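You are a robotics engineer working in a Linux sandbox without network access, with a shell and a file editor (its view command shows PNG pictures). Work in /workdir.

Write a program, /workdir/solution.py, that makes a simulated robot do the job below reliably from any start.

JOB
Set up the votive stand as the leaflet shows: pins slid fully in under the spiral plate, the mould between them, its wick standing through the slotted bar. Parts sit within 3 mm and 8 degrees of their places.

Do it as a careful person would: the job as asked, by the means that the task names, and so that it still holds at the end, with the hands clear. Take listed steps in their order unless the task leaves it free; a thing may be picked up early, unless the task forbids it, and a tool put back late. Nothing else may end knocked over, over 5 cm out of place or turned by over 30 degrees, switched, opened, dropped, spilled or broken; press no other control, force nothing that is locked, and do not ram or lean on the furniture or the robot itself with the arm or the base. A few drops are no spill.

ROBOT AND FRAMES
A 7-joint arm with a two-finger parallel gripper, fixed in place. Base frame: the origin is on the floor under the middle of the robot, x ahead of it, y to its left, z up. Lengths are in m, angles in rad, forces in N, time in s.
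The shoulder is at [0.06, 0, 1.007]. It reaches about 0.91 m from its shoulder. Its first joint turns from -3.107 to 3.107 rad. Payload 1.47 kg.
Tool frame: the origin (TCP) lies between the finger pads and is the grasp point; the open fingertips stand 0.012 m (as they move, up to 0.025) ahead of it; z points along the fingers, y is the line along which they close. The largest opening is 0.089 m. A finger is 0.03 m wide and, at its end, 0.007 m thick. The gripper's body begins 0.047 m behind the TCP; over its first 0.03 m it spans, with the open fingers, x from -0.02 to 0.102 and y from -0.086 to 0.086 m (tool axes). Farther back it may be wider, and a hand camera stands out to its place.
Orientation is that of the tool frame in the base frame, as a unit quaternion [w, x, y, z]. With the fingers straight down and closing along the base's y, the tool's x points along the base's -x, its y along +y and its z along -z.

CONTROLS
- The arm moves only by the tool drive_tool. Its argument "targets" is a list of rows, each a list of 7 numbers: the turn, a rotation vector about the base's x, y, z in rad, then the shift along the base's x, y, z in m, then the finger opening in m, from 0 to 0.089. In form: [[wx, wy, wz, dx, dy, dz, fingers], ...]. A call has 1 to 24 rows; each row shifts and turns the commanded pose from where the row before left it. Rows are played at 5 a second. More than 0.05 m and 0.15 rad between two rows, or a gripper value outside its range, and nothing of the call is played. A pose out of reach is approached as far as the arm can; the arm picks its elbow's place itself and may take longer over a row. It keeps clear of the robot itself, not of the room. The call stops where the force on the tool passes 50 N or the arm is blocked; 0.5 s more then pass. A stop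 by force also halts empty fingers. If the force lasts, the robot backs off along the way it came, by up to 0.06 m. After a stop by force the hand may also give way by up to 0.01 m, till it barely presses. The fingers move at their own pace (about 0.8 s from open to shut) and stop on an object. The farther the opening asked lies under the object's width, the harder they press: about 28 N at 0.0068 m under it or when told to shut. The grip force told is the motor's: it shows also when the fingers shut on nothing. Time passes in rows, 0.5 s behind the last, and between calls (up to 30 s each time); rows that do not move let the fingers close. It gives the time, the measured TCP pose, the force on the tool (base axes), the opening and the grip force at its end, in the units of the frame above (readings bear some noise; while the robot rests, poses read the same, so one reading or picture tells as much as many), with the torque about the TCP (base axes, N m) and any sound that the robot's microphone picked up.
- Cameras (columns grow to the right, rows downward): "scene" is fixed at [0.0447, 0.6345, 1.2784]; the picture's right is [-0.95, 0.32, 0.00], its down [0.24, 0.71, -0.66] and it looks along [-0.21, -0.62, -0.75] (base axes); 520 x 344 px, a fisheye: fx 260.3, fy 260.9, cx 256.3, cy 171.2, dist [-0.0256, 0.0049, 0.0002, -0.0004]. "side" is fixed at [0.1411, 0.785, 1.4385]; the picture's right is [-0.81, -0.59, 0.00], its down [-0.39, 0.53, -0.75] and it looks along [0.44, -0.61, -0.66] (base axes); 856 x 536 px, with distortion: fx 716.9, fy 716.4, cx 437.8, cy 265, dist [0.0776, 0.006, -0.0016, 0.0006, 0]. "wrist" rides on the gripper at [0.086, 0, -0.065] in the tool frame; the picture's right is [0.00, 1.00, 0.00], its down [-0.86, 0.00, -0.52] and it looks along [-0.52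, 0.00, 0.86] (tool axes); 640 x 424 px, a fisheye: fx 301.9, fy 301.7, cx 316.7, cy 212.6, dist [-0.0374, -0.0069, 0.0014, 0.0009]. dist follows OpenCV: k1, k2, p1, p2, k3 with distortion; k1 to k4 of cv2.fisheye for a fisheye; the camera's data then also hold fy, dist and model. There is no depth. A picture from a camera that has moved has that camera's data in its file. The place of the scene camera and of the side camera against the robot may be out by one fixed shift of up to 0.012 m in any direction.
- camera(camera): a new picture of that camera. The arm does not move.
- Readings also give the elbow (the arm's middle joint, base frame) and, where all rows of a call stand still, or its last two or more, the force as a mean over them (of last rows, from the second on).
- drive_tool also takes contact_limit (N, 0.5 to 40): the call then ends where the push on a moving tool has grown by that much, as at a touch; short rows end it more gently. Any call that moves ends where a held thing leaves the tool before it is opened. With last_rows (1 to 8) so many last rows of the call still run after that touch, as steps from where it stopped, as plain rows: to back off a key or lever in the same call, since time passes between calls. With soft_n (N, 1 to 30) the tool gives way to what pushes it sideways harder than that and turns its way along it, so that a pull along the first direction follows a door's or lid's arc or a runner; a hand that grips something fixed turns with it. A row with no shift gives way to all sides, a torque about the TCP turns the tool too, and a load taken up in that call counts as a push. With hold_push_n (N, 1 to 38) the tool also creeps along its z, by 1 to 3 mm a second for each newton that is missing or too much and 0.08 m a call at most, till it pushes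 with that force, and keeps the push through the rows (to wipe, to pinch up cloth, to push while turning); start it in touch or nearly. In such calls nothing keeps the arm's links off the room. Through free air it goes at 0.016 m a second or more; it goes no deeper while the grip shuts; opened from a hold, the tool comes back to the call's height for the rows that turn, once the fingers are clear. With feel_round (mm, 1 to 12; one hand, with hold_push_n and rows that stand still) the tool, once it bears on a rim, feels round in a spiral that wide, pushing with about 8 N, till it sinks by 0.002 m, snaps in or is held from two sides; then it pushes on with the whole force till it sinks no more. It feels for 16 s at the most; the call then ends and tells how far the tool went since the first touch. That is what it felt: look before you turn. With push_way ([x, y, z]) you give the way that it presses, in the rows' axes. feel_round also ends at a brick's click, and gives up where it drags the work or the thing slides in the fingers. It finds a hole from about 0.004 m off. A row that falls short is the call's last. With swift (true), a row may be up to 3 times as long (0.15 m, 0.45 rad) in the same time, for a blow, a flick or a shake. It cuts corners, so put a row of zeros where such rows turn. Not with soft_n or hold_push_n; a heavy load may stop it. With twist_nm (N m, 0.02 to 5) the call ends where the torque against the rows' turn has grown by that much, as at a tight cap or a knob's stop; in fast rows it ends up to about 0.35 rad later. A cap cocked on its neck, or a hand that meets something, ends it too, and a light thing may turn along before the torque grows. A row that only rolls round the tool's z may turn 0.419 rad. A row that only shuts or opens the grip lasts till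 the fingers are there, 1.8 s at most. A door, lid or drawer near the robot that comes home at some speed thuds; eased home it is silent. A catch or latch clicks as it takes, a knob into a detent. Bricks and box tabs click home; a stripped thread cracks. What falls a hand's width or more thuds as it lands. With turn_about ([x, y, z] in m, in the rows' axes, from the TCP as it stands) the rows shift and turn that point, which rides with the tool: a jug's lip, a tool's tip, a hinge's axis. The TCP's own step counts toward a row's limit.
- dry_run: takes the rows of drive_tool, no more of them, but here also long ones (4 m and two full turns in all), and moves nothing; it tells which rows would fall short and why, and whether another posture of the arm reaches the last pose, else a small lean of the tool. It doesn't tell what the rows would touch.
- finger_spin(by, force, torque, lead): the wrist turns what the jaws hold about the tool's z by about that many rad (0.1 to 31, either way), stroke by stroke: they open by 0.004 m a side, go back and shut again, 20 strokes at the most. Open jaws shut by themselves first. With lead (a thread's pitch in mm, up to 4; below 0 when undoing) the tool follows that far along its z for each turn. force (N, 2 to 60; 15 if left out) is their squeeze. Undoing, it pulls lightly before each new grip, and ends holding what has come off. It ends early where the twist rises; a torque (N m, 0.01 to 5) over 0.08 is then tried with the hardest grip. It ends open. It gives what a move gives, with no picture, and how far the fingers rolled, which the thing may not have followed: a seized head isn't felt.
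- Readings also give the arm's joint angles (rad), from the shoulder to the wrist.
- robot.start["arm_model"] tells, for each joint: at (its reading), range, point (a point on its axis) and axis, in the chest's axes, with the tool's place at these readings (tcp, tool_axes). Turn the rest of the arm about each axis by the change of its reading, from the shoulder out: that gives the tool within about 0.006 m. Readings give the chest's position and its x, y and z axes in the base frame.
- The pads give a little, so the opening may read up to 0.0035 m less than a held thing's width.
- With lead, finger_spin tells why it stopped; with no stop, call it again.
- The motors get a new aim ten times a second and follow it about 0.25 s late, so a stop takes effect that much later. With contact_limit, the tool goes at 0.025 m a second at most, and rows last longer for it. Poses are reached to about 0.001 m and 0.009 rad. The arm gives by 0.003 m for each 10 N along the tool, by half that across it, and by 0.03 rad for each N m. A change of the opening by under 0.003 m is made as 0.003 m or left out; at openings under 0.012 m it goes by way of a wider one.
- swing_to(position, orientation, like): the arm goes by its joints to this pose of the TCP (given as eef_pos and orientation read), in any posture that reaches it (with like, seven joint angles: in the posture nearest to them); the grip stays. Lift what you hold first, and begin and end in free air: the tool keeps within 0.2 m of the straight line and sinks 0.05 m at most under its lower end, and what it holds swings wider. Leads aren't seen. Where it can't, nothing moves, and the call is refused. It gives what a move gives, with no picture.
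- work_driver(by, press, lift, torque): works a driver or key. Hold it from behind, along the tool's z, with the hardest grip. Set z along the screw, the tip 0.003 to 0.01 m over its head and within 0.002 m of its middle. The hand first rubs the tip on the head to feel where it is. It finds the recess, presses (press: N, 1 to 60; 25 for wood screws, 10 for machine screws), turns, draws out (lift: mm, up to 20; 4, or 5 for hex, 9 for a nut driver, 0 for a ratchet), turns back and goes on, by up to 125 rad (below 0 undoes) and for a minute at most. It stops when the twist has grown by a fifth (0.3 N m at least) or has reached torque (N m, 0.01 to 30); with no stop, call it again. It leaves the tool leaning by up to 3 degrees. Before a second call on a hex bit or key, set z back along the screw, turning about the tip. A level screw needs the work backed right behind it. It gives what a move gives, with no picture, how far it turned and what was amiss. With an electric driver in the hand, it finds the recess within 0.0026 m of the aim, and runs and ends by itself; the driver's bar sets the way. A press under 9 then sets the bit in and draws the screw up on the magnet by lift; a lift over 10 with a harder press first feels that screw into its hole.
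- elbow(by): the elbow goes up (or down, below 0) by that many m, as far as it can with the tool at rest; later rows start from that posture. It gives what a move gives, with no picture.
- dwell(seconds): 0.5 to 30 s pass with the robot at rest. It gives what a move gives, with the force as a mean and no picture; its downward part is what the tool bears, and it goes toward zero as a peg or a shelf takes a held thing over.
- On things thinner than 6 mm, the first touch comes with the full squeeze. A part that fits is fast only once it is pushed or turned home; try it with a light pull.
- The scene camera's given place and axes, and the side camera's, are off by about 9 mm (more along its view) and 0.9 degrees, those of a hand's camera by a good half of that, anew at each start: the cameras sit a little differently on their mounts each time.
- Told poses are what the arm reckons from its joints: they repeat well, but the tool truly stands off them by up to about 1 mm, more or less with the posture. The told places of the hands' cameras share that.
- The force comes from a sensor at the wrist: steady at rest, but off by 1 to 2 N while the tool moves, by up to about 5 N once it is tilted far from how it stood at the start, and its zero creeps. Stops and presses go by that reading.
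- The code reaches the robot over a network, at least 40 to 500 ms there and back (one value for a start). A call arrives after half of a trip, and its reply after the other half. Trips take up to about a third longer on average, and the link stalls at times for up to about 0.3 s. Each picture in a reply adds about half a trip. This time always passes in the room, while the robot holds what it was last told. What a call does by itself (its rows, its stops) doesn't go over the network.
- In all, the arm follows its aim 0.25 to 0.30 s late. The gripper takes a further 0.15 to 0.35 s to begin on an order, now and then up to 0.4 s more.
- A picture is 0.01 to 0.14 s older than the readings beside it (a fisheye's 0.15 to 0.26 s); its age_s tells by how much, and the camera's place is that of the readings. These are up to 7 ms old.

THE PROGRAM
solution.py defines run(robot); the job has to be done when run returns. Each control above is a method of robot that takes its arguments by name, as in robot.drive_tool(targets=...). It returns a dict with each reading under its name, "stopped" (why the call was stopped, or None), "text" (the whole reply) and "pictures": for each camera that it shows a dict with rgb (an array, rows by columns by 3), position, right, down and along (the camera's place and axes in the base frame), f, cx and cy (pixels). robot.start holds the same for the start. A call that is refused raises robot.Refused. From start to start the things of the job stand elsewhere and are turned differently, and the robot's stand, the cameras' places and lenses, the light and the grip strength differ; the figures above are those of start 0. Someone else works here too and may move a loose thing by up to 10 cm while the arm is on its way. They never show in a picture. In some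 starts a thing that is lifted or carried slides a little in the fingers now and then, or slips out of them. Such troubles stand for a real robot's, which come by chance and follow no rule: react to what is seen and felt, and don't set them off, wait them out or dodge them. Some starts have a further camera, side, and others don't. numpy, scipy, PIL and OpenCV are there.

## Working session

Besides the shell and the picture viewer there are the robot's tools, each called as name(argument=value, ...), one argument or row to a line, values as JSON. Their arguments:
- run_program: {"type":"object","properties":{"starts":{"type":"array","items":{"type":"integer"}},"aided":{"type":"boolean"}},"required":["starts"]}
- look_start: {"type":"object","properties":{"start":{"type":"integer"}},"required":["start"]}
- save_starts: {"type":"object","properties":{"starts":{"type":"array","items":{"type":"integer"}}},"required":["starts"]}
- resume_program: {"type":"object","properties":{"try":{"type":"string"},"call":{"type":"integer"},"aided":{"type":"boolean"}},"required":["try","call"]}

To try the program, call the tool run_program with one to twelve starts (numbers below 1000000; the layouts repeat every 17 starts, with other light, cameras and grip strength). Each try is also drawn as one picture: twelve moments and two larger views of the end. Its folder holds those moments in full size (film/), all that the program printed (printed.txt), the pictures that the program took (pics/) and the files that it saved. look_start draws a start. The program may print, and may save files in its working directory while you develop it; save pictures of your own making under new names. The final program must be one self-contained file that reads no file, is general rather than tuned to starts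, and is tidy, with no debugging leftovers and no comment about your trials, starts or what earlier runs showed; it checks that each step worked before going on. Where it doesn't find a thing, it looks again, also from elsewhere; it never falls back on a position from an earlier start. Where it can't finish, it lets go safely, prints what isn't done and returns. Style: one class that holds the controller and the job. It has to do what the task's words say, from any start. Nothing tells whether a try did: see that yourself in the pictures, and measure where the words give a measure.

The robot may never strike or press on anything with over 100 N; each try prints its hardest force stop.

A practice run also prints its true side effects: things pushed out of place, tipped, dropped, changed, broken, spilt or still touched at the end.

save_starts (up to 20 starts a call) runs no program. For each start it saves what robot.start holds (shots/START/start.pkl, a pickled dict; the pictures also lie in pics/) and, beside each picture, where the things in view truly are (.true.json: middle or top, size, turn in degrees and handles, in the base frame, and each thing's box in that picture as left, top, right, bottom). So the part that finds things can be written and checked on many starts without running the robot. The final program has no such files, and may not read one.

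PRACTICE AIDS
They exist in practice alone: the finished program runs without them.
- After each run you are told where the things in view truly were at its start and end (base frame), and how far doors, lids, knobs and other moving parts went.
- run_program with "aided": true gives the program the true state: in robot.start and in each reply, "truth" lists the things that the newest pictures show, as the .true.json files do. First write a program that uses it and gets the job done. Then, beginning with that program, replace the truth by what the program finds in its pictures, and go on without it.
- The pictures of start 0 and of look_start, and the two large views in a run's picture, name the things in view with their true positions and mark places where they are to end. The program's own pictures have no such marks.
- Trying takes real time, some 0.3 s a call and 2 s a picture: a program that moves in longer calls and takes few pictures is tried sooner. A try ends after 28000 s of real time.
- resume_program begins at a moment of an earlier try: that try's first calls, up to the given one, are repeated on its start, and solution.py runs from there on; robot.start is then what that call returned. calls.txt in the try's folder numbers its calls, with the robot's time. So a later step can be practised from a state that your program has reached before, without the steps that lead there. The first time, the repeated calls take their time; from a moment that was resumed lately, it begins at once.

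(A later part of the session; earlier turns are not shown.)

```bash
cd /workdir && wc -l dev/part1.py dev/part2.py dev/debug.py && cat dev/part1.py
```

```text
  717 dev/part1.py
  683 dev/part2.py
  104 dev/debug.py
 1504 total
"""Sets up the votive stand: pins, spiral plate, mould, wick and slotted bar.

The hand camera is calibrated on the stand's base. Every part is then found by
fitting its outline to pictures, followed in the fingers, put down by touch and
checked in its place. A part that falls is searched for, stood up and fitted
again. Lengths are in mm and angles in degrees throughout; poses are 4 x 4
matrices, and a part's origin is the middle of its underside.
"""
import contextlib
import itertools
from types import SimpleNamespace

import cv2
import numpy as np
from numpy.linalg import inv, norm
from scipy.ndimage import uniform_filter
from scipy.spatial.transform import Rotation

BENCH = 720.0                       # nominal bench height, measured anew at the base
BASE_TOP, SLOT_FLOOR = 10.0, 3.0    # heights over the bench
SLOT_INNER, SLOT_OUTER, SLOT_WIDTH = 25.0, 56.0, 14.0
PIN_FOOT, PIN_HEIGHT, PIN_HOME = 13.0, 32.0, 31.5
PLATE_THICKNESS, TAB_ANGLE = 6.0, -15.5
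MOULD_HEIGHT, MOULD_FLOOR = 50.0, 6.0
WICK_HEIGHT = 78.0
BAR_REST, WICK_REST = 12.0, 4.0     # how high these two wait on their holders
CAMERA_SEAT = np.array([86.0, 0.0, -64.0])      # in the tool frame
CAMERA_AXIS = np.array([-0.517, 0.0, 0.856])
SHOULDER = np.array([60.0, 0.0, 1007.0])
ARM_LENGTH, WRIST_OFFSET, HAND_LENGTH = 649.0, 76.0, 247.0
TURN_STEP = 0.5                     # the arm settles in steps of 1 mm and of this angle


# ---------------------------------------------------------------- geometry

def frame(x=0.0, y=0.0, z=0.0, yaw=0.0):
    """A level pose."""
    return offset([x, y, z, 0.0, 0.0, yaw])


def offset(change):
    """The pose given by a shift and a rotation vector."""
    pose = np.eye(4)
    pose[:3, :3] = Rotation.from_rotvec(change[3:6], degrees=True).as_matrix()
    pose[:3, 3] = change[:3]
    return pose


def pitched(angle):
    """The tool pointing down, leant by an angle that raises its camera side."""
    return offset([0, 0, 0, 0, -angle, 0]) @ np.diag([1.0, -1.0, -1.0, 1.0])


def apply(pose, points):
    return np.asarray(points, float) @ pose[:3, :3].T + pose[:3, 3]


def unit(vectors):
    return vectors / np.maximum(norm(vectors, axis=-1, keepdims=True), 1e-9)


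def wrap(angle, period=360.0):
    return (angle + period / 2) % period - period / 2


def bearing(vector):
    return np.degrees(np.arctan2(vector[1], vector[0]))


def yaw_of(pose):
    return bearing(pose[:, 0])


def lean_of(pose):
    return np.degrees(np.arccos(np.clip(pose[2, 2], -1, 1)))


def apart(a, b):
    """Level distance between two poses."""
    return norm(a[:2, 3] - b[:2, 3])


def turn_between(a, b):
    """The rotation vector, in base axes, that takes pose a to pose b."""
    return Rotation.from_matrix(b[:3, :3] @ a[:3, :3].T).as_rotvec(degrees=True)


def distance(a, b):
    """How far two poses differ, a degree counting as a millimetre."""
    return np.hypot(norm((a - b)[:3, 3]), norm(turn_between(a, b)))


def turned(pose, turn):
    """A pose turned about its own origin by a rotation vector in base axes."""
    return offset([*pose[:3, 3], *turn]) @ frame(*-pose[:3, 3]) @ pose


def at_height(pose, z):
    return frame(z=z - pose[2, 3]) @ pose


def azimuth(pose):
    """The direction in which the arm stretches to a pose."""
    return bearing(pose[:3, 3] - SHOULDER)


def twist(tool):
    """How far the hand is turned from the arm's direction; the wrist stops short of half a turn."""
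    return wrap(yaw_of(tool) - azimuth(tool))


def stretch(tool):
    """How long the arm has to be for a tool pose."""
    wrist = apply(tool, [0, 0, -HAND_LENGTH]) - SHOULDER
    along = wrist @ tool[:3, 2]
    return np.hypot(along, norm(wrist - along * tool[:3, 2]) - WRIST_OFFSET)


def in_reach(tool, margin=8.0):
    """Whether the arm can take a pose without swinging its elbow out to the right, where the wall is."""
    leftward = frame(yaw=azimuth(tool))[:3, 1] @ tool[:3, 2]
    return 250 < stretch(tool) <= ARM_LENGTH - margin and abs(twist(tool)) <= 166 and leftward < 0.56


def drawn_in(tool):
    """A pose brought as far towards the shoulder as the arm's length demands."""
    while stretch(tool) > ARM_LENGTH - 8 and norm((SHOULDER - tool[:3, 3])[:2]) > 300:
        tool = frame(*(4 * unit((SHOULDER - tool[:3, 3])[:2]))) @ tool
    return tool


def way_out(tool):
    """The steepest way up on which the open fingers do not move sideways."""
    return unit([0, 0, 1] - tool[2, 1] * tool[:3, 1])


def route(start, goal, pace):
    """Tool poses along a straight move, on which the wrist turns within its range."""
    headings = [azimuth(pose) + twist(pose) for pose in (start, goal)]
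    first, last = (inv(frame(*pose[:3, 3], heading)) @ pose for pose, heading in zip((start, goal), headings))
    lean, shift, swing = turn_between(first, last), goal[:3, 3] - start[:3, 3], headings[1] - headings[0]
    count = int(np.ceil(max(norm(shift) / pace, np.hypot(norm(lean), swing) / min(7.0, 2 + pace / 5), 1) - 1e-6))
    return [frame(*(start[:3, 3] + t * shift), headings[0] + t * swing) @ offset([0, 0, 0, *(t * lean)]) @ first
            for t in np.arange(1, count + 1) / count]


def box(low, high, yaw=0.0):
    """A box as (pose of its middle, half sizes)."""
    low, high = np.array(low, float), np.array(high, float)
    return frame(yaw=yaw) @ frame(*(low + high) / 2), np.abs(high - low) / 2


def drum(radius, bottom, top):
    """Four boxes that enclose a cylinder."""
    side = radius * np.tan(np.pi / 8)
    return [box((-radius, -side, bottom), (radius, side, top), yaw) for yaw in (0, 45, 90, 135)]


def placed(pose, boxes):
    return [(pose @ middle, half) for middle, half in boxes]


def corners(solid):
    return apply(solid[0], solid[1] * np.array(list(itertools.product((-1, 1), repeat=3))))


def heights(boxes):
    """The lowest and the highest level of some boxes."""
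    levels = [corners(solid)[:, 2] for solid in boxes]
    return np.min(levels), np.max(levels)


def hidden(eye, points, boxes):
    """Which points are screened from the eye by one of the boxes."""
    rays = (points - eye).reshape(-1, 3)
    ways, covered = unit(rays), np.zeros(len(rays), bool)
    for middle, half in boxes:
        centre = middle[:3, 3] - eye
        near = np.flatnonzero((ways @ centre) ** 2 > centre @ centre - half @ half)
        start, way = -centre @ middle[:3, :3], rays[near] @ middle[:3, :3] + 1e-9
        a, b = (-half - start) / way, (half - start) / way
        enter, leave = np.minimum(a, b).max(-1), np.maximum(a, b).min(-1)
        covered[near] |= (enter < leave) & (enter < 1) & (enter > 0)
    return covered.reshape(points.shape[:-1])


def inside(points, boxes):
    """Which points lie well within one of the boxes."""
    return np.any([(np.abs(apply(inv(middle), points)) < half - 0.5).all(-1) for middle, half in boxes], 0)


def clearance(boxes, others):
    """The least gap between two sets of boxes, by separating axes."""
    a, b = np.array([m for m, _ in boxes])[:, None], np.array([m for m, _ in others])[None]
    half_a, half_b = np.array([h for _, h in boxes])[:, None], np.array([h for _, h in others])[None]
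    a, b = np.broadcast_arrays(a, b)
    axes_a, axes_b = a[..., :3, :3].swapaxes(-1, -2), b[..., :3, :3].swapaxes(-1, -2)
    crossed = np.cross(axes_a[..., None, :], axes_b[..., None, :, :]).reshape(*a.shape[:2], 9, 3)
    axes = np.concatenate([axes_a, axes_b, unit(crossed)], -2)
    gaps = (np.abs(axes @ (a - b)[..., :3, 3:])
            - np.abs(axes @ a[..., :3, :3]) @ half_a[..., None]
            - np.abs(axes @ b[..., :3, :3]) @ half_b[..., None])
    return np.where(norm(axes, axis=-1) > 0.5, gaps[..., 0], -np.inf).max(-1).min()


def fingertip(opening):
    """How far the fingertips stand ahead of the TCP; they swing on 55 mm links."""
    return np.sqrt(55.0 ** 2 - (opening / 2 - 9.0) ** 2) - 30.0


def finger_boxes(opening):
    tip, pad = fingertip(opening), opening / 2
    sections = ((15, 7.5, tip - 18, tip), (15, 13, tip - 40, tip - 18),
                (18, 24, tip - 75, tip - 38), (18, 42, -100, tip - 52))
    return [box((-x, side * pad, back), (x, side * (pad + y), front))
            for side in (1, -1) for x, y, back, front in sections]


def hand_boxes(opening):
    """Fingers, body, camera and the housing on the back of the gripper."""
    return finger_boxes(opening) + [
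        box((-40, -55, -250), (40, 55, -62)), box((40, -18, -110), (104, 18, -47)),
        box((-70, -35, -170), (-30, 35, -90))]


# ---------------------------------------------------------------- the parts' shapes
# An outline is (points, tangents), run so that its colour lies to the left as the eye sees it.

def circle(radius, z, count=48, middle=(0.0, 0.0), first=0.0, last=360.0):
    angles = np.radians(np.linspace(first, last, count, endpoint=False))
    return np.c_[middle[0] + radius * np.cos(angles), middle[1] + radius * np.sin(angles),
                 np.full(count, float(z))]


def rectangle(x0, x1, width, z):
    return np.array([[x0, -width / 2, z], [x1, -width / 2, z], [x1, width / 2, z], [x0, width / 2, z]])


def lattice(xs, ys, zs):
    return np.array(list(itertools.product(xs, ys, zs)), float)


def trace(polygon, spacing):
    """Samples along a closed polygon that keep away from its corners."""
    points, tangents = [], []
    for a, b in zip(polygon, np.roll(polygon, -1, 0)):
        count = max(1, int(norm(b - a) / spacing) - 1)
        points.append(a + (b - a) * np.arange(1, count + 1)[:, None] / (count + 1))
        tangents.append(np.tile(unit(b - a), (count, 1)))
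    return np.vstack(points), np.vstack(tangents)


def silhouette(vertices, eye, spacing):
    """The outline of a convex solid."""
    ahead = unit(vertices.mean(0) - eye)
    right = unit(np.cross(ahead, [0.31, 0.83, 0.47]))
    seen = (vertices - eye) @ np.array([right, np.cross(right, ahead), ahead]).T
    flat = (1000 * seen[:, :2] / seen[:, 2:]).astype(np.float32)
    return trace(vertices[cv2.convexHull(flat, returnPoints=False).ravel()], spacing)


def join(outlines):
    return tuple(np.vstack(column) for column in zip(*outlines))


def only(outline, keep):
    return outline[0][keep], outline[1][keep]


def spiral_slot(quarter):
    """One slot of the plate, clockwise: its middle runs from radius 32 to 46 within one radian."""
    angles = np.linspace(0, 1, 14)
    middle = (32 + 14 * angles)[:, None] * np.c_[np.cos(angles), np.sin(angles)]
    along = unit(np.gradient(middle, axis=0, edge_order=2))
    out = 4.7 * np.c_[along[:, 1], -along[:, 0]]
    heights = np.full((13, 1), PLATE_THICKNESS)
    ends = [circle(4.7, PLATE_THICKNESS, 6, middle[k], bearing(s * out[k]), bearing(s * out[k]) + 180)
            for k, s in ((-1, 1), (0, -1))]
    ring = np.vstack([np.c_[(middle + out)[:-1], heights], ends[0],
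                      np.c_[(middle - out)[:0:-1], heights], ends[1]])
    return apply(frame(yaw=90 * quarter), ring[::-1])


BASE_SLOTS = join([trace(apply(frame(yaw=yaw), rectangle(SLOT_INNER, SLOT_OUTER, SLOT_WIDTH, BASE_TOP)), 2.0)
                   for yaw in (0, 90, 180, 270)])
PLATE_FACE = join([trace(ring, 4.0) for ring in
                   [circle(58, PLATE_THICKNESS, 80), circle(12, PLATE_THICKNESS, 24)[::-1]]
                   + [spiral_slot(quarter) for quarter in range(4)]])
TAB = box((52, -5, 0), (76, 5, 26), TAB_ANGLE)
FOOT = box((-6.5, -6.5, 0), (6.5, 6.5, 6))
SHAFT = drum(4.2, 6, PIN_HEIGHT)
CLAMP = box((-7.2, -1.6, 1), (7.2, 1.6, 7))
BLADE = box((-6.15, -0.7, 7), (6.15, 0.7, WICK_HEIGHT))
BAR = box((-45, -8, 0), (45, 8, 7))


def base_outline(eye):
    return BASE_SLOTS


def pin_outline(eye):
    """The black foot and the shaft before it."""
    foot = silhouette(corners(FOOT), eye, 1.0)
    shaft = silhouette(np.vstack([circle(4, 6, 20), circle(4, 29, 20)]), eye, 1.5)
    on_foot = hidden(eye, eye + 2 * (shaft[0] - eye), [box((-5.7, -5.7, 0), (5.7, 5.7, 6))])
    return join([only(foot, ~hidden(eye, foot[0], SHAFT)), only((shaft[0], -shaft[1]), on_foot)])


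def whole_pin_outline(eye):
    foot = silhouette(corners(FOOT), eye, 1.5)
    shaft = silhouette(np.vstack([circle(4, 6, 20), circle(4, 28, 20), circle(2.5, PIN_HEIGHT, 10)]), eye, 1.5)
    return join([only(foot, ~hidden(eye, foot[0], SHAFT)), only(shaft, ~hidden(eye, shaft[0], [FOOT]))])


def plate_outline(eye):
    face = only(PLATE_FACE, ~hidden(eye, PLATE_FACE[0], [(TAB[0], TAB[1] + 1.5)]))
    tab = silhouette(corners(TAB), eye, 2.0)
    return join([face, only(tab, ~hidden(eye, eye + 2 * (tab[0] - eye), drum(59, -1, 6)))])


def mould_outline(eye, squeeze=1.0):
    rings = np.vstack([circle(26.8, 0.5), circle(26.8, MOULD_HEIGHT - 0.5)]) * [1, squeeze, 1]
    return silhouette(apply(frame(yaw=bearing(eye)), rings), eye, 3.0)


def held_mould_outline(eye):
    """The soft mould as the hand's camera sees it between the fingers."""
    return mould_outline(eye, 0.93)


def wick_outline(eye):
    """The upper half of the blade, which stands clear of the holder."""
    blade = silhouette(corners((BLADE[0] @ frame(z=18), BLADE[1] - [0, 0, 18])), eye, 1.5)
    return only(blade, blade[0][:, 2] > 44)


def wick_foot_outline(eye):
    foot = trace(circle(9, 1, 32)[::-1], 2.0)
    return only(foot, ~hidden(eye, foot[0], [CLAMP, (BLADE[0], BLADE[1] + 1)]))


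def whole_wick_outline(eye):
    blade = silhouette(corners(BLADE), eye, 3.0)
    foot = silhouette(np.vstack([circle(9, 0, 20), circle(9, 1, 20)]), eye, 2.0)
    clamp = silhouette(corners(CLAMP), eye, 1.5)
    return join([blade, only(clamp, np.abs(clamp[0][:, 0]) > 7), only(foot, ~hidden(eye, foot[0], [CLAMP, BLADE]))])


def bar_outline(eye):
    slot = rectangle(-8, 8, 3, 7)[::-1] if eye[2] > 3.5 else rectangle(-8, 8, 3, 0)
    return join([silhouette(corners(BAR), eye, 2.0), trace(slot, 1.5)])


# How things are recognised: an outline and the hue in which it stands out ("any" takes all edges).
LOOKS = {"base": (base_outline, "dark"), "pin": (pin_outline, "dark"), "plate": (plate_outline, "orange"),
         "mould": (mould_outline, "pink"), "wick": (wick_outline, "orange"), "bar": (bar_outline, "blue"),
         "held mould": (held_mould_outline, "pink"), "held wick": (wick_foot_outline, "orange"),
         "stray pin": (whole_pin_outline, "any"), "stray wick": (whole_wick_outline, "any")}


def look_of(state, name):
    return f"{state} {name}" if f"{state} {name}" in LOOKS else name


# solid: boxes round the part; stuff: points inside it, by material; middle: its middle's height;
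# period: the turn after which it looks the same; steady: the lean from which it rights itself;
# keys: what has to fit; width, gape, shut: the opening on it, before it and asked for to hold it;
# pinch, depth: the middle of the patch that the pads hold, and its reach above and below that;
# slides: how it may shift and turn in the fingers; holds: for a lying part, places on its long
# axis, each with the depth to which the pads pass it.
< truncated lines 376-452 >
...eens]]
    return framed & ~hidden(view.pose[:3, 3], points, grown)


def lookup(image, pixels):
    flat = pixels.reshape(len(pixels), -1, 2).astype(np.float32)
    return cv2.remap(image, flat, None, cv2.INTER_CUBIC).reshape(pixels.shape[:-1] + image.shape[2:])


def visible_outline(view, look, pose, screens):
    """The visible outline of a part in its own frame, with its pixels and their outward normals."""
    outline = LOOKS[look][0](apply(inv(pose), view.pose[:3, 3]))
    points, tangents = only(outline, shown(view, apply(pose, outline[0]), screens))
    pixels = project(view, apply(pose, points))
    along = unit(project(view, apply(pose, points + 0.1 * tangents)) - pixels)
    return points, pixels, np.c_[-along[:, 1], along[:, 0]]


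def find_edges(view, look, pose, screens, reach):
    """For each outline point the edge next to it: (points, edge pixels, normals), and how many were tried."""
    points, pixels, normals = visible_outline(view, look, pose, screens)
    if not len(points):
        return (points, pixels, normals), 0
    steps = np.arange(-reach - 1.0, reach + 1.1, 0.5)
    across = pixels[:, None] + steps[None, :, None] * normals[:, None]
    along = np.c_[normals[:, 1], -normals[:, 0]][:, None]
    profile = sum(lookup(view.hues[LOOKS[look][1]], across + k * along) for k in (-1, 0, 1)) / 3
    fall = profile[:, :-2] - profile[:, 2:]
    fall = fall if fall.ndim == 2 else norm(fall, axis=-1)
    before, peak, after = fall[:, :-2], fall[:, 1:-1], fall[:, 2:]
    worth = np.where((peak >= before) & (peak > after) & (peak > 0.015), peak, 0)
    best = np.arange(len(points)), np.argmax(worth * np.exp(-(steps[2:-2] / reach) ** 2), 1)
    bend = np.minimum(before[best] - 2 * peak[best] + after[best], -1e-6)
    shift = steps[2:-2][best[1]] + 0.25 * (before[best] - after[best]) / bend
    found = worth[best] > 0
    return (points[found], (pixels + shift[:, None] * normals)[found], normals[found]), len(points)


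def edge_errors(view, edges, pose, camera=None):
    points, pixels, normals = edges
    return ((project(view, apply(pose, points), camera) - pixels) * normals).sum(1)


def solve(errors, values, spread, scale):
    """Robust least squares on pixel errors; the values are expected near zero, within their spread."""
    values, spread = np.array(values, float), np.array(spread, float)
    free = np.flatnonzero(spread)
    for _ in range(3):
        now = errors(values)
        slopes = np.stack([(errors(values + step) - now) / 0.01
                           for step in 0.01 * np.eye(len(values))[free]], 1)
        weights = 2.0 / (1 + (now / scale) ** 2)
        values[free] -= np.linalg.solve(
            slopes.T @ (weights[:, None] * slopes) + np.diag(spread[free] ** -2),
            slopes.T @ (weights * now) + values[free] / spread[free] ** 2)
    return values


def refine(views, look, pose, spread, screens=(), axes=None, reaches=(4, 2, 1.5)):
    """Fits a part's pose to the edges in some views.

    spread tells how far it may shift along and turn about the given axes (its own by default).
    Returns the pose and the share of the outline that the pictures bear out.
    """
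    axes = pose if axes is None else axes
    local = inv(axes) @ pose
    values = np.zeros(7)

    def errors(v):
        moved = axes @ offset(v) @ local
        return np.concatenate([edge_errors(view, edges, moved) + v[6] for view, edges in zip(views, found)])

    for reach in reaches:
        found, tried = zip(*[find_edges(view, look, axes @ offset(values) @ local, screens, reach)
                             for view in views])
        values = solve(errors, values, [*spread, 0.2], reach / 3)
    return axes @ offset(values) @ local, np.sum(np.abs(errors(values)) < 0.8) / max(sum(tried), 12)


def search(views, look, poses, radius, step, screens=()):
    """The best of some poses, each tried on a level grid of shifts."""
    ticks = np.arange(-radius, radius + step / 2, step)
    shifts = np.stack(np.meshgrid(ticks, ticks, [0.0]), -1).reshape(-1, 3)
    scores, counts = np.zeros((len(poses), len(shifts))), np.zeros((len(poses), 1))
    for view in views:
        blur = max(0.7, 0.5 * step * view.focal[0] / norm(view.pose[:3, 3] - poses[0][:3, 3]))
        smooth = cv2.GaussianBlur(view.hues[LOOKS[look][1]], (0, 0), blur)
        slopes = [cv2.Sobel(smooth, -1, *order) * blur / 8 for order in ((1, 0), (0, 1))]
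        for k, pose in enumerate(poses):
            points, _, normals = visible_outline(view, look, pose, screens)
            stride = len(points) // 70 + 1
            points, normals = points[::stride], normals[::stride]
            if len(points):
                pixels = project(view, apply(pose, points)[:, None] + shifts)
                fall = -sum(lookup(slopes[i], pixels) * normals[:, i:i + 1] for i in (0, 1))
                scores[k] += np.tanh(fall / 0.06).sum(0)
                counts[k] += len(points)
    scores /= np.maximum(counts, 12)
    k, s = np.unravel_index(np.argmax(scores), scores.shape)
    return frame(*shifts[s]) @ poses[k], scores[k, s]


def bench_map(view, z, screens):
    """The plane at height z seen from above in 2 mm cells: its points, its hues and what is seen of it."""
    points = np.stack(np.meshgrid(np.arange(280.0, 940, 2), np.arange(-320.0, 720, 2), [z]), -1)[:, :, 0]
    pixels = project(view, points)
    hues = {name: lookup(image, pixels) for name, image in view.hues.items()}
    return points, hues, shown(view, points, screens)


def blobs(points, mask, smallest, largest):
    """Middles and long directions of the patches whose area lies between two bounds."""
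    count, labels, stats, _ = cv2.connectedComponentsWithStats(mask.astype(np.uint8))
    for k in range(1, count):
        if smallest <= 4 * stats[k, cv2.CC_STAT_AREA] <= largest:
            (x, y), sides, angle = cv2.minAreaRect(points[labels == k][:, :2].astype(np.float32))
            yield frame(x, y, yaw=angle + (90 if sides[0] < sides[1] else 0))


def candidates(name, chart):
    """Places on a bench map where the colours suggest a part."""
    points, hues, seen = chart
    light = np.maximum(-hues["dark"], 0.15)
    if name == "pin":
        around = cv2.medianBlur(np.clip(light * 128, 0, 255).astype(np.uint8), 25) / 128
        mask = (light < 0.62 * around) & (np.abs(hues["orange"]) < 0.08) & (hues["green"] < 0.05)
        return list(blobs(points, cv2.dilate((mask & seen).astype(np.uint8), np.ones((3, 3))), 120, 1100))
    hue, level, smallest, largest = {
        "base": ("green", 0.1, 5000, 20000), "plate": ("orange", 0.5, 4000, 16000),
        "mould": ("pink", 0.25, 1200, 9000), "wick": ("orange", 0.4, 150, 5000),
        "bar": ("blue", 0.25, 500, 4000)}[name]
    mask = (hues[hue] > level * light) & (light > 0.2) & seen
    return list(blobs(points, mask, smallest, largest))


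def turn_to_tab(views, plate, screens):
    """The quarter turn of a plate at which the pictures show its tab."""
    def evidence(pose):
        spot = apply(pose @ frame(yaw=TAB_ANGLE), [[68, 0, 3], [72, 0, 3]])
        return sum(np.sum(shown(view, spot, screens) * (lookup(view.hues["orange"], project(view, spot)) - 0.08))
                   for view in views)

    return max((plate @ frame(yaw=yaw) for yaw in (0, 90, 180, 270)), key=evidence)


def locate(views, name, guess, radius, screens=()):
    """Looks for an upright part at any yaw near a guess; returns its pose and the outline's support."""
    yaws = {"mould": [0], "wick": range(0, 180, 20), "bar": range(-12, 13, 3)}.get(name, range(0, 90, 6))
    pose, _ = search(views, name, [guess @ frame(yaw=yaw) for yaw in yaws], radius, max(2, radius / 7), screens)
    if name == "plate":
        pose = turn_to_tab(views, pose, screens)
    return refine(views, name, pose, [5, 5, 0, 0, 0, 15 * (name != "mould")], screens)


def material(view, name):
    """How much each pixel looks like a material, from -1 to 1."""
    def around(image):
        return cv2.medianBlur(np.clip(64 + 96 * image, 0, 255).astype(np.uint8), 51) / 96 - 2 / 3

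    light = np.maximum(-view.hues["dark"], 0.15)
    orange, pink, blue = (cv2.GaussianBlur(view.hues[hue], (0, 0), 0.8) / light for hue in ("orange", "pink", "blue"))
    shade = light / np.maximum(around(light), 0.15)
    odd = np.max([np.abs(shade - 1) / 0.15, (pink - around(pink)) / 0.05, (around(orange) - orange) / 0.1], 0)
    tests = {"black": [(0.6 - shade) / 0.1, (pink + 0.2) / 0.05],
             "metal": [2 * odd - 2, (shade - 0.4) / 0.1, (pink + 0.17) / 0.05],
             "grey": [odd - 0.5, (0.3 - orange) / 0.1],
             "orange": [(orange - 0.5) / 0.1], "pink": [(pink - 0.25) / 0.1], "blue": [(blue - 0.2) / 0.1],
             "brown": [(orange - 0.3) / 0.1, (pink - 0.19 * orange) / 0.05, (0.7 * orange - pink) / 0.1]}
    return np.clip(np.min(tests[name], 0), -1, 1).astype(np.float32)


def likeness(views, name, pose):
    """How much the pictures show a part's main material where a pose puts it, from -1 to 1."""
    stuff, points = next(iter(PARTS[name].stuff.items()))
    points, screens = apply(pose, points), placed(pose, SHAFT) if name == "pin" else []
    return np.mean(np.concatenate([[0]] + [lookup(material(view, stuff), project(view, points))[
        shown(view, points, screens)] for view in views]))


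def hollowness(views, mould, screens):
    """How much the mould's rim and its mouth differ in light; a middling value where neither is seen."""
    rim, mouth = (apply(mould, circle(radius, MOULD_HEIGHT)) for radius in (23, 17))
    contrasts = [[0.06]]
    for view in views:
        if unit(view.pose[:3, 3] - rim.mean(0)) @ mould[:3, 2] > 0.18:
            a, b = (lookup(view.hues["dark"], project(view, ring)) - 0.01 for ring in (rim, mouth))
            contrasts.append(np.abs(a / b - 1)[shown(view, rim, screens) & shown(view, mouth, screens)])
    return np.mean(np.concatenate(contrasts))


def standing_pin(views, cells, black, screens):
    """The best fit of an upright pin to the blackest cells: its shaft then mirrors the ground and hardly shows."""
    size = np.rint(np.array([9, 9, 4]) / (cells[1, 1, 1] - cells[0, 0, 0])).astype(int)
    black, fits = uniform_filter(black, np.maximum(size, 1)), []
    for _ in range(3):
        spot = cells.reshape(-1, 3)[np.argmax(black)]
        black = np.where(norm(cells - spot, axis=-1) < 8, -np.inf, black)
        pose, _ = search(views, "pin", [frame(*(spot - [0, 0, depth]), yaw) for yaw in range(0, 90, 10)
                                        for depth in (2, 5)], 4, 1, screens)
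        fits.append(refine(views, "pin", pose, [2, 2, 2, 5, 5, 8], screens))
    return max(fits, key=lambda fit: fit[1])


def hunt(views, name, low, high, screens):
    """Finds a part that may lie in any way between two corners; returns its pose and how sure that is.

    The views vote on the material in each cell of that space. Random poses then climb towards the
    cells that suit them, and the edges in the pictures decide between the best.
    """
    part, random = PARTS[name], np.random.default_rng(0)
    cell = max(1.5, np.cbrt(np.prod(high - low) / 5e5))
    cells = np.stack(np.meshgrid(*map(np.arange, low, high, [cell] * 3), indexing="ij"), -1)
    flat, middle = cells.reshape(len(cells), -1, 3), np.array([0, 0, part.middle])
    votes = dict.fromkeys(part.stuff, -2.0 * inside(cells, screens))
    for view in views:
        pixels, seen = project(view, flat), shown(view, flat, screens)
        for stuff in votes:
            vote = lookup(material(view, stuff), pixels)
            votes[stuff] = votes[stuff] + (seen * (vote + np.minimum(vote, 0)) / len(views)).reshape(cells.shape[:3])
    if name == "pin" and (standing := standing_pin(views, cells, votes["black"], screens))[1] > 0.7:
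        return standing
    walled = {stuff: np.pad(volume, 1, constant_values=-2) for stuff, volume in votes.items()}

    def worth(turns, places):
        total = 0.0
        for stuff, points in part.stuff.items():
            at = (points - middle) @ turns.swapaxes(-1, -2) + places[..., None, :]
            index = np.clip(np.rint((at - low) / cell).astype(int) + 1, 0, np.array(cells.shape[:3]) + 1)
            total += walled[stuff][index[..., 0], index[..., 1], index[..., 2]].mean(-1)
        return total / len(walled)

    stuff, points = next(iter(part.stuff.items()))
    odds = np.maximum(votes[stuff].ravel(), 0).astype(float) ** 2 + 1e-9
    turns = Rotation.from_quat(random.normal(size=(40000, 4))).as_matrix()
    places = (random.choice(cells.reshape(-1, 3), len(turns), p=odds / odds.sum())
              - (turns @ random.choice(points - middle, len(turns))[..., None])[..., 0])
    for count, size in zip((600, 600, 300, 300, *[150] * 12), np.geomspace(5, 0.6, 16)):
        best = np.argsort(-worth(turns, places))[:count]
        steps = size * random.normal(size=(count, 40, 6)) * (np.arange(40) > 0)[:, None]
        nudges = Rotation.from_rotvec(3 * steps[..., 3:].reshape(-1, 3), degrees=True).as_matrix()
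        turns, places = nudges.reshape(count, 40, 3, 3) @ turns[best, None], places[best, None] + 0.6 * steps[..., :3]
        best = np.arange(count), np.argmax(worth(turns, places), 1)
        turns, places = turns[best], places[best]
    fits = []
    for k in np.argsort(-worth(turns, places))[:60:2]:
        axes = offset([*places[k], *Rotation.from_matrix(turns[k]).as_rotvec(degrees=True)])
        pose, support = refine(views, look_of("stray", name), axes @ frame(*-middle), [3, 3, 3, 8, 8, 15],
                               screens, axes, (8, 5, 3, 2, 1.5))
        fits.append((pose, support + worth(pose[:3, :3], apply(pose, middle)) / 2))
    pose, trust = max(fits, key=lambda fit: fit[1])
    ways_up = pose, pose @ offset([0, 0, 2 * part.middle, 180, 0, 0])
    if name == "mould":
        return max(ways_up, key=lambda way: hollowness(views, way, screens)), trust
    return min(ways_up, key=lean_of) if name == "bar" else pose, trust


def find_leaflet(views, base):
    """The leaning sheet behind the base, as a box: where its print coincides in two views."""
    prints = [cv2.GaussianBlur(v.hues["dark"], (0, 0), 1.5) - cv2.GaussianBlur(v.hues["dark"], (0, 0), 5)
              for v in views]
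    across = np.arange(-400.0, 400, 4)
    sheet = np.stack(np.meshgrid([0.0], across, np.arange(20.0, 150, 4), indexing="ij"), -1)[0]
    best = (0.0, None)
    for yaw, behind in itertools.product(range(-12, 13, 3), range(80, 220, 4)):
        pose = frame(base[0, 3] + behind, base[1, 3], base[2, 3], yaw) @ offset([0, 0, 0, 0, 30, 0])
        points = apply(pose, sheet)
        a, b = (np.tanh(lookup(image, project(view, points)) / 0.05) for image, view in zip(prints, views))
        sums = np.convolve((a * b).mean(1) - 0.02, np.ones(100) / 100, "same")
        if sums.max() > best[0]:
            best = (sums.max(), pose @ frame(y=across[np.argmax(sums)]))
    return placed(best[1], [box((-2, -218, 0), (90, 218, 300))]) if best[0] > 0.03 else []
```

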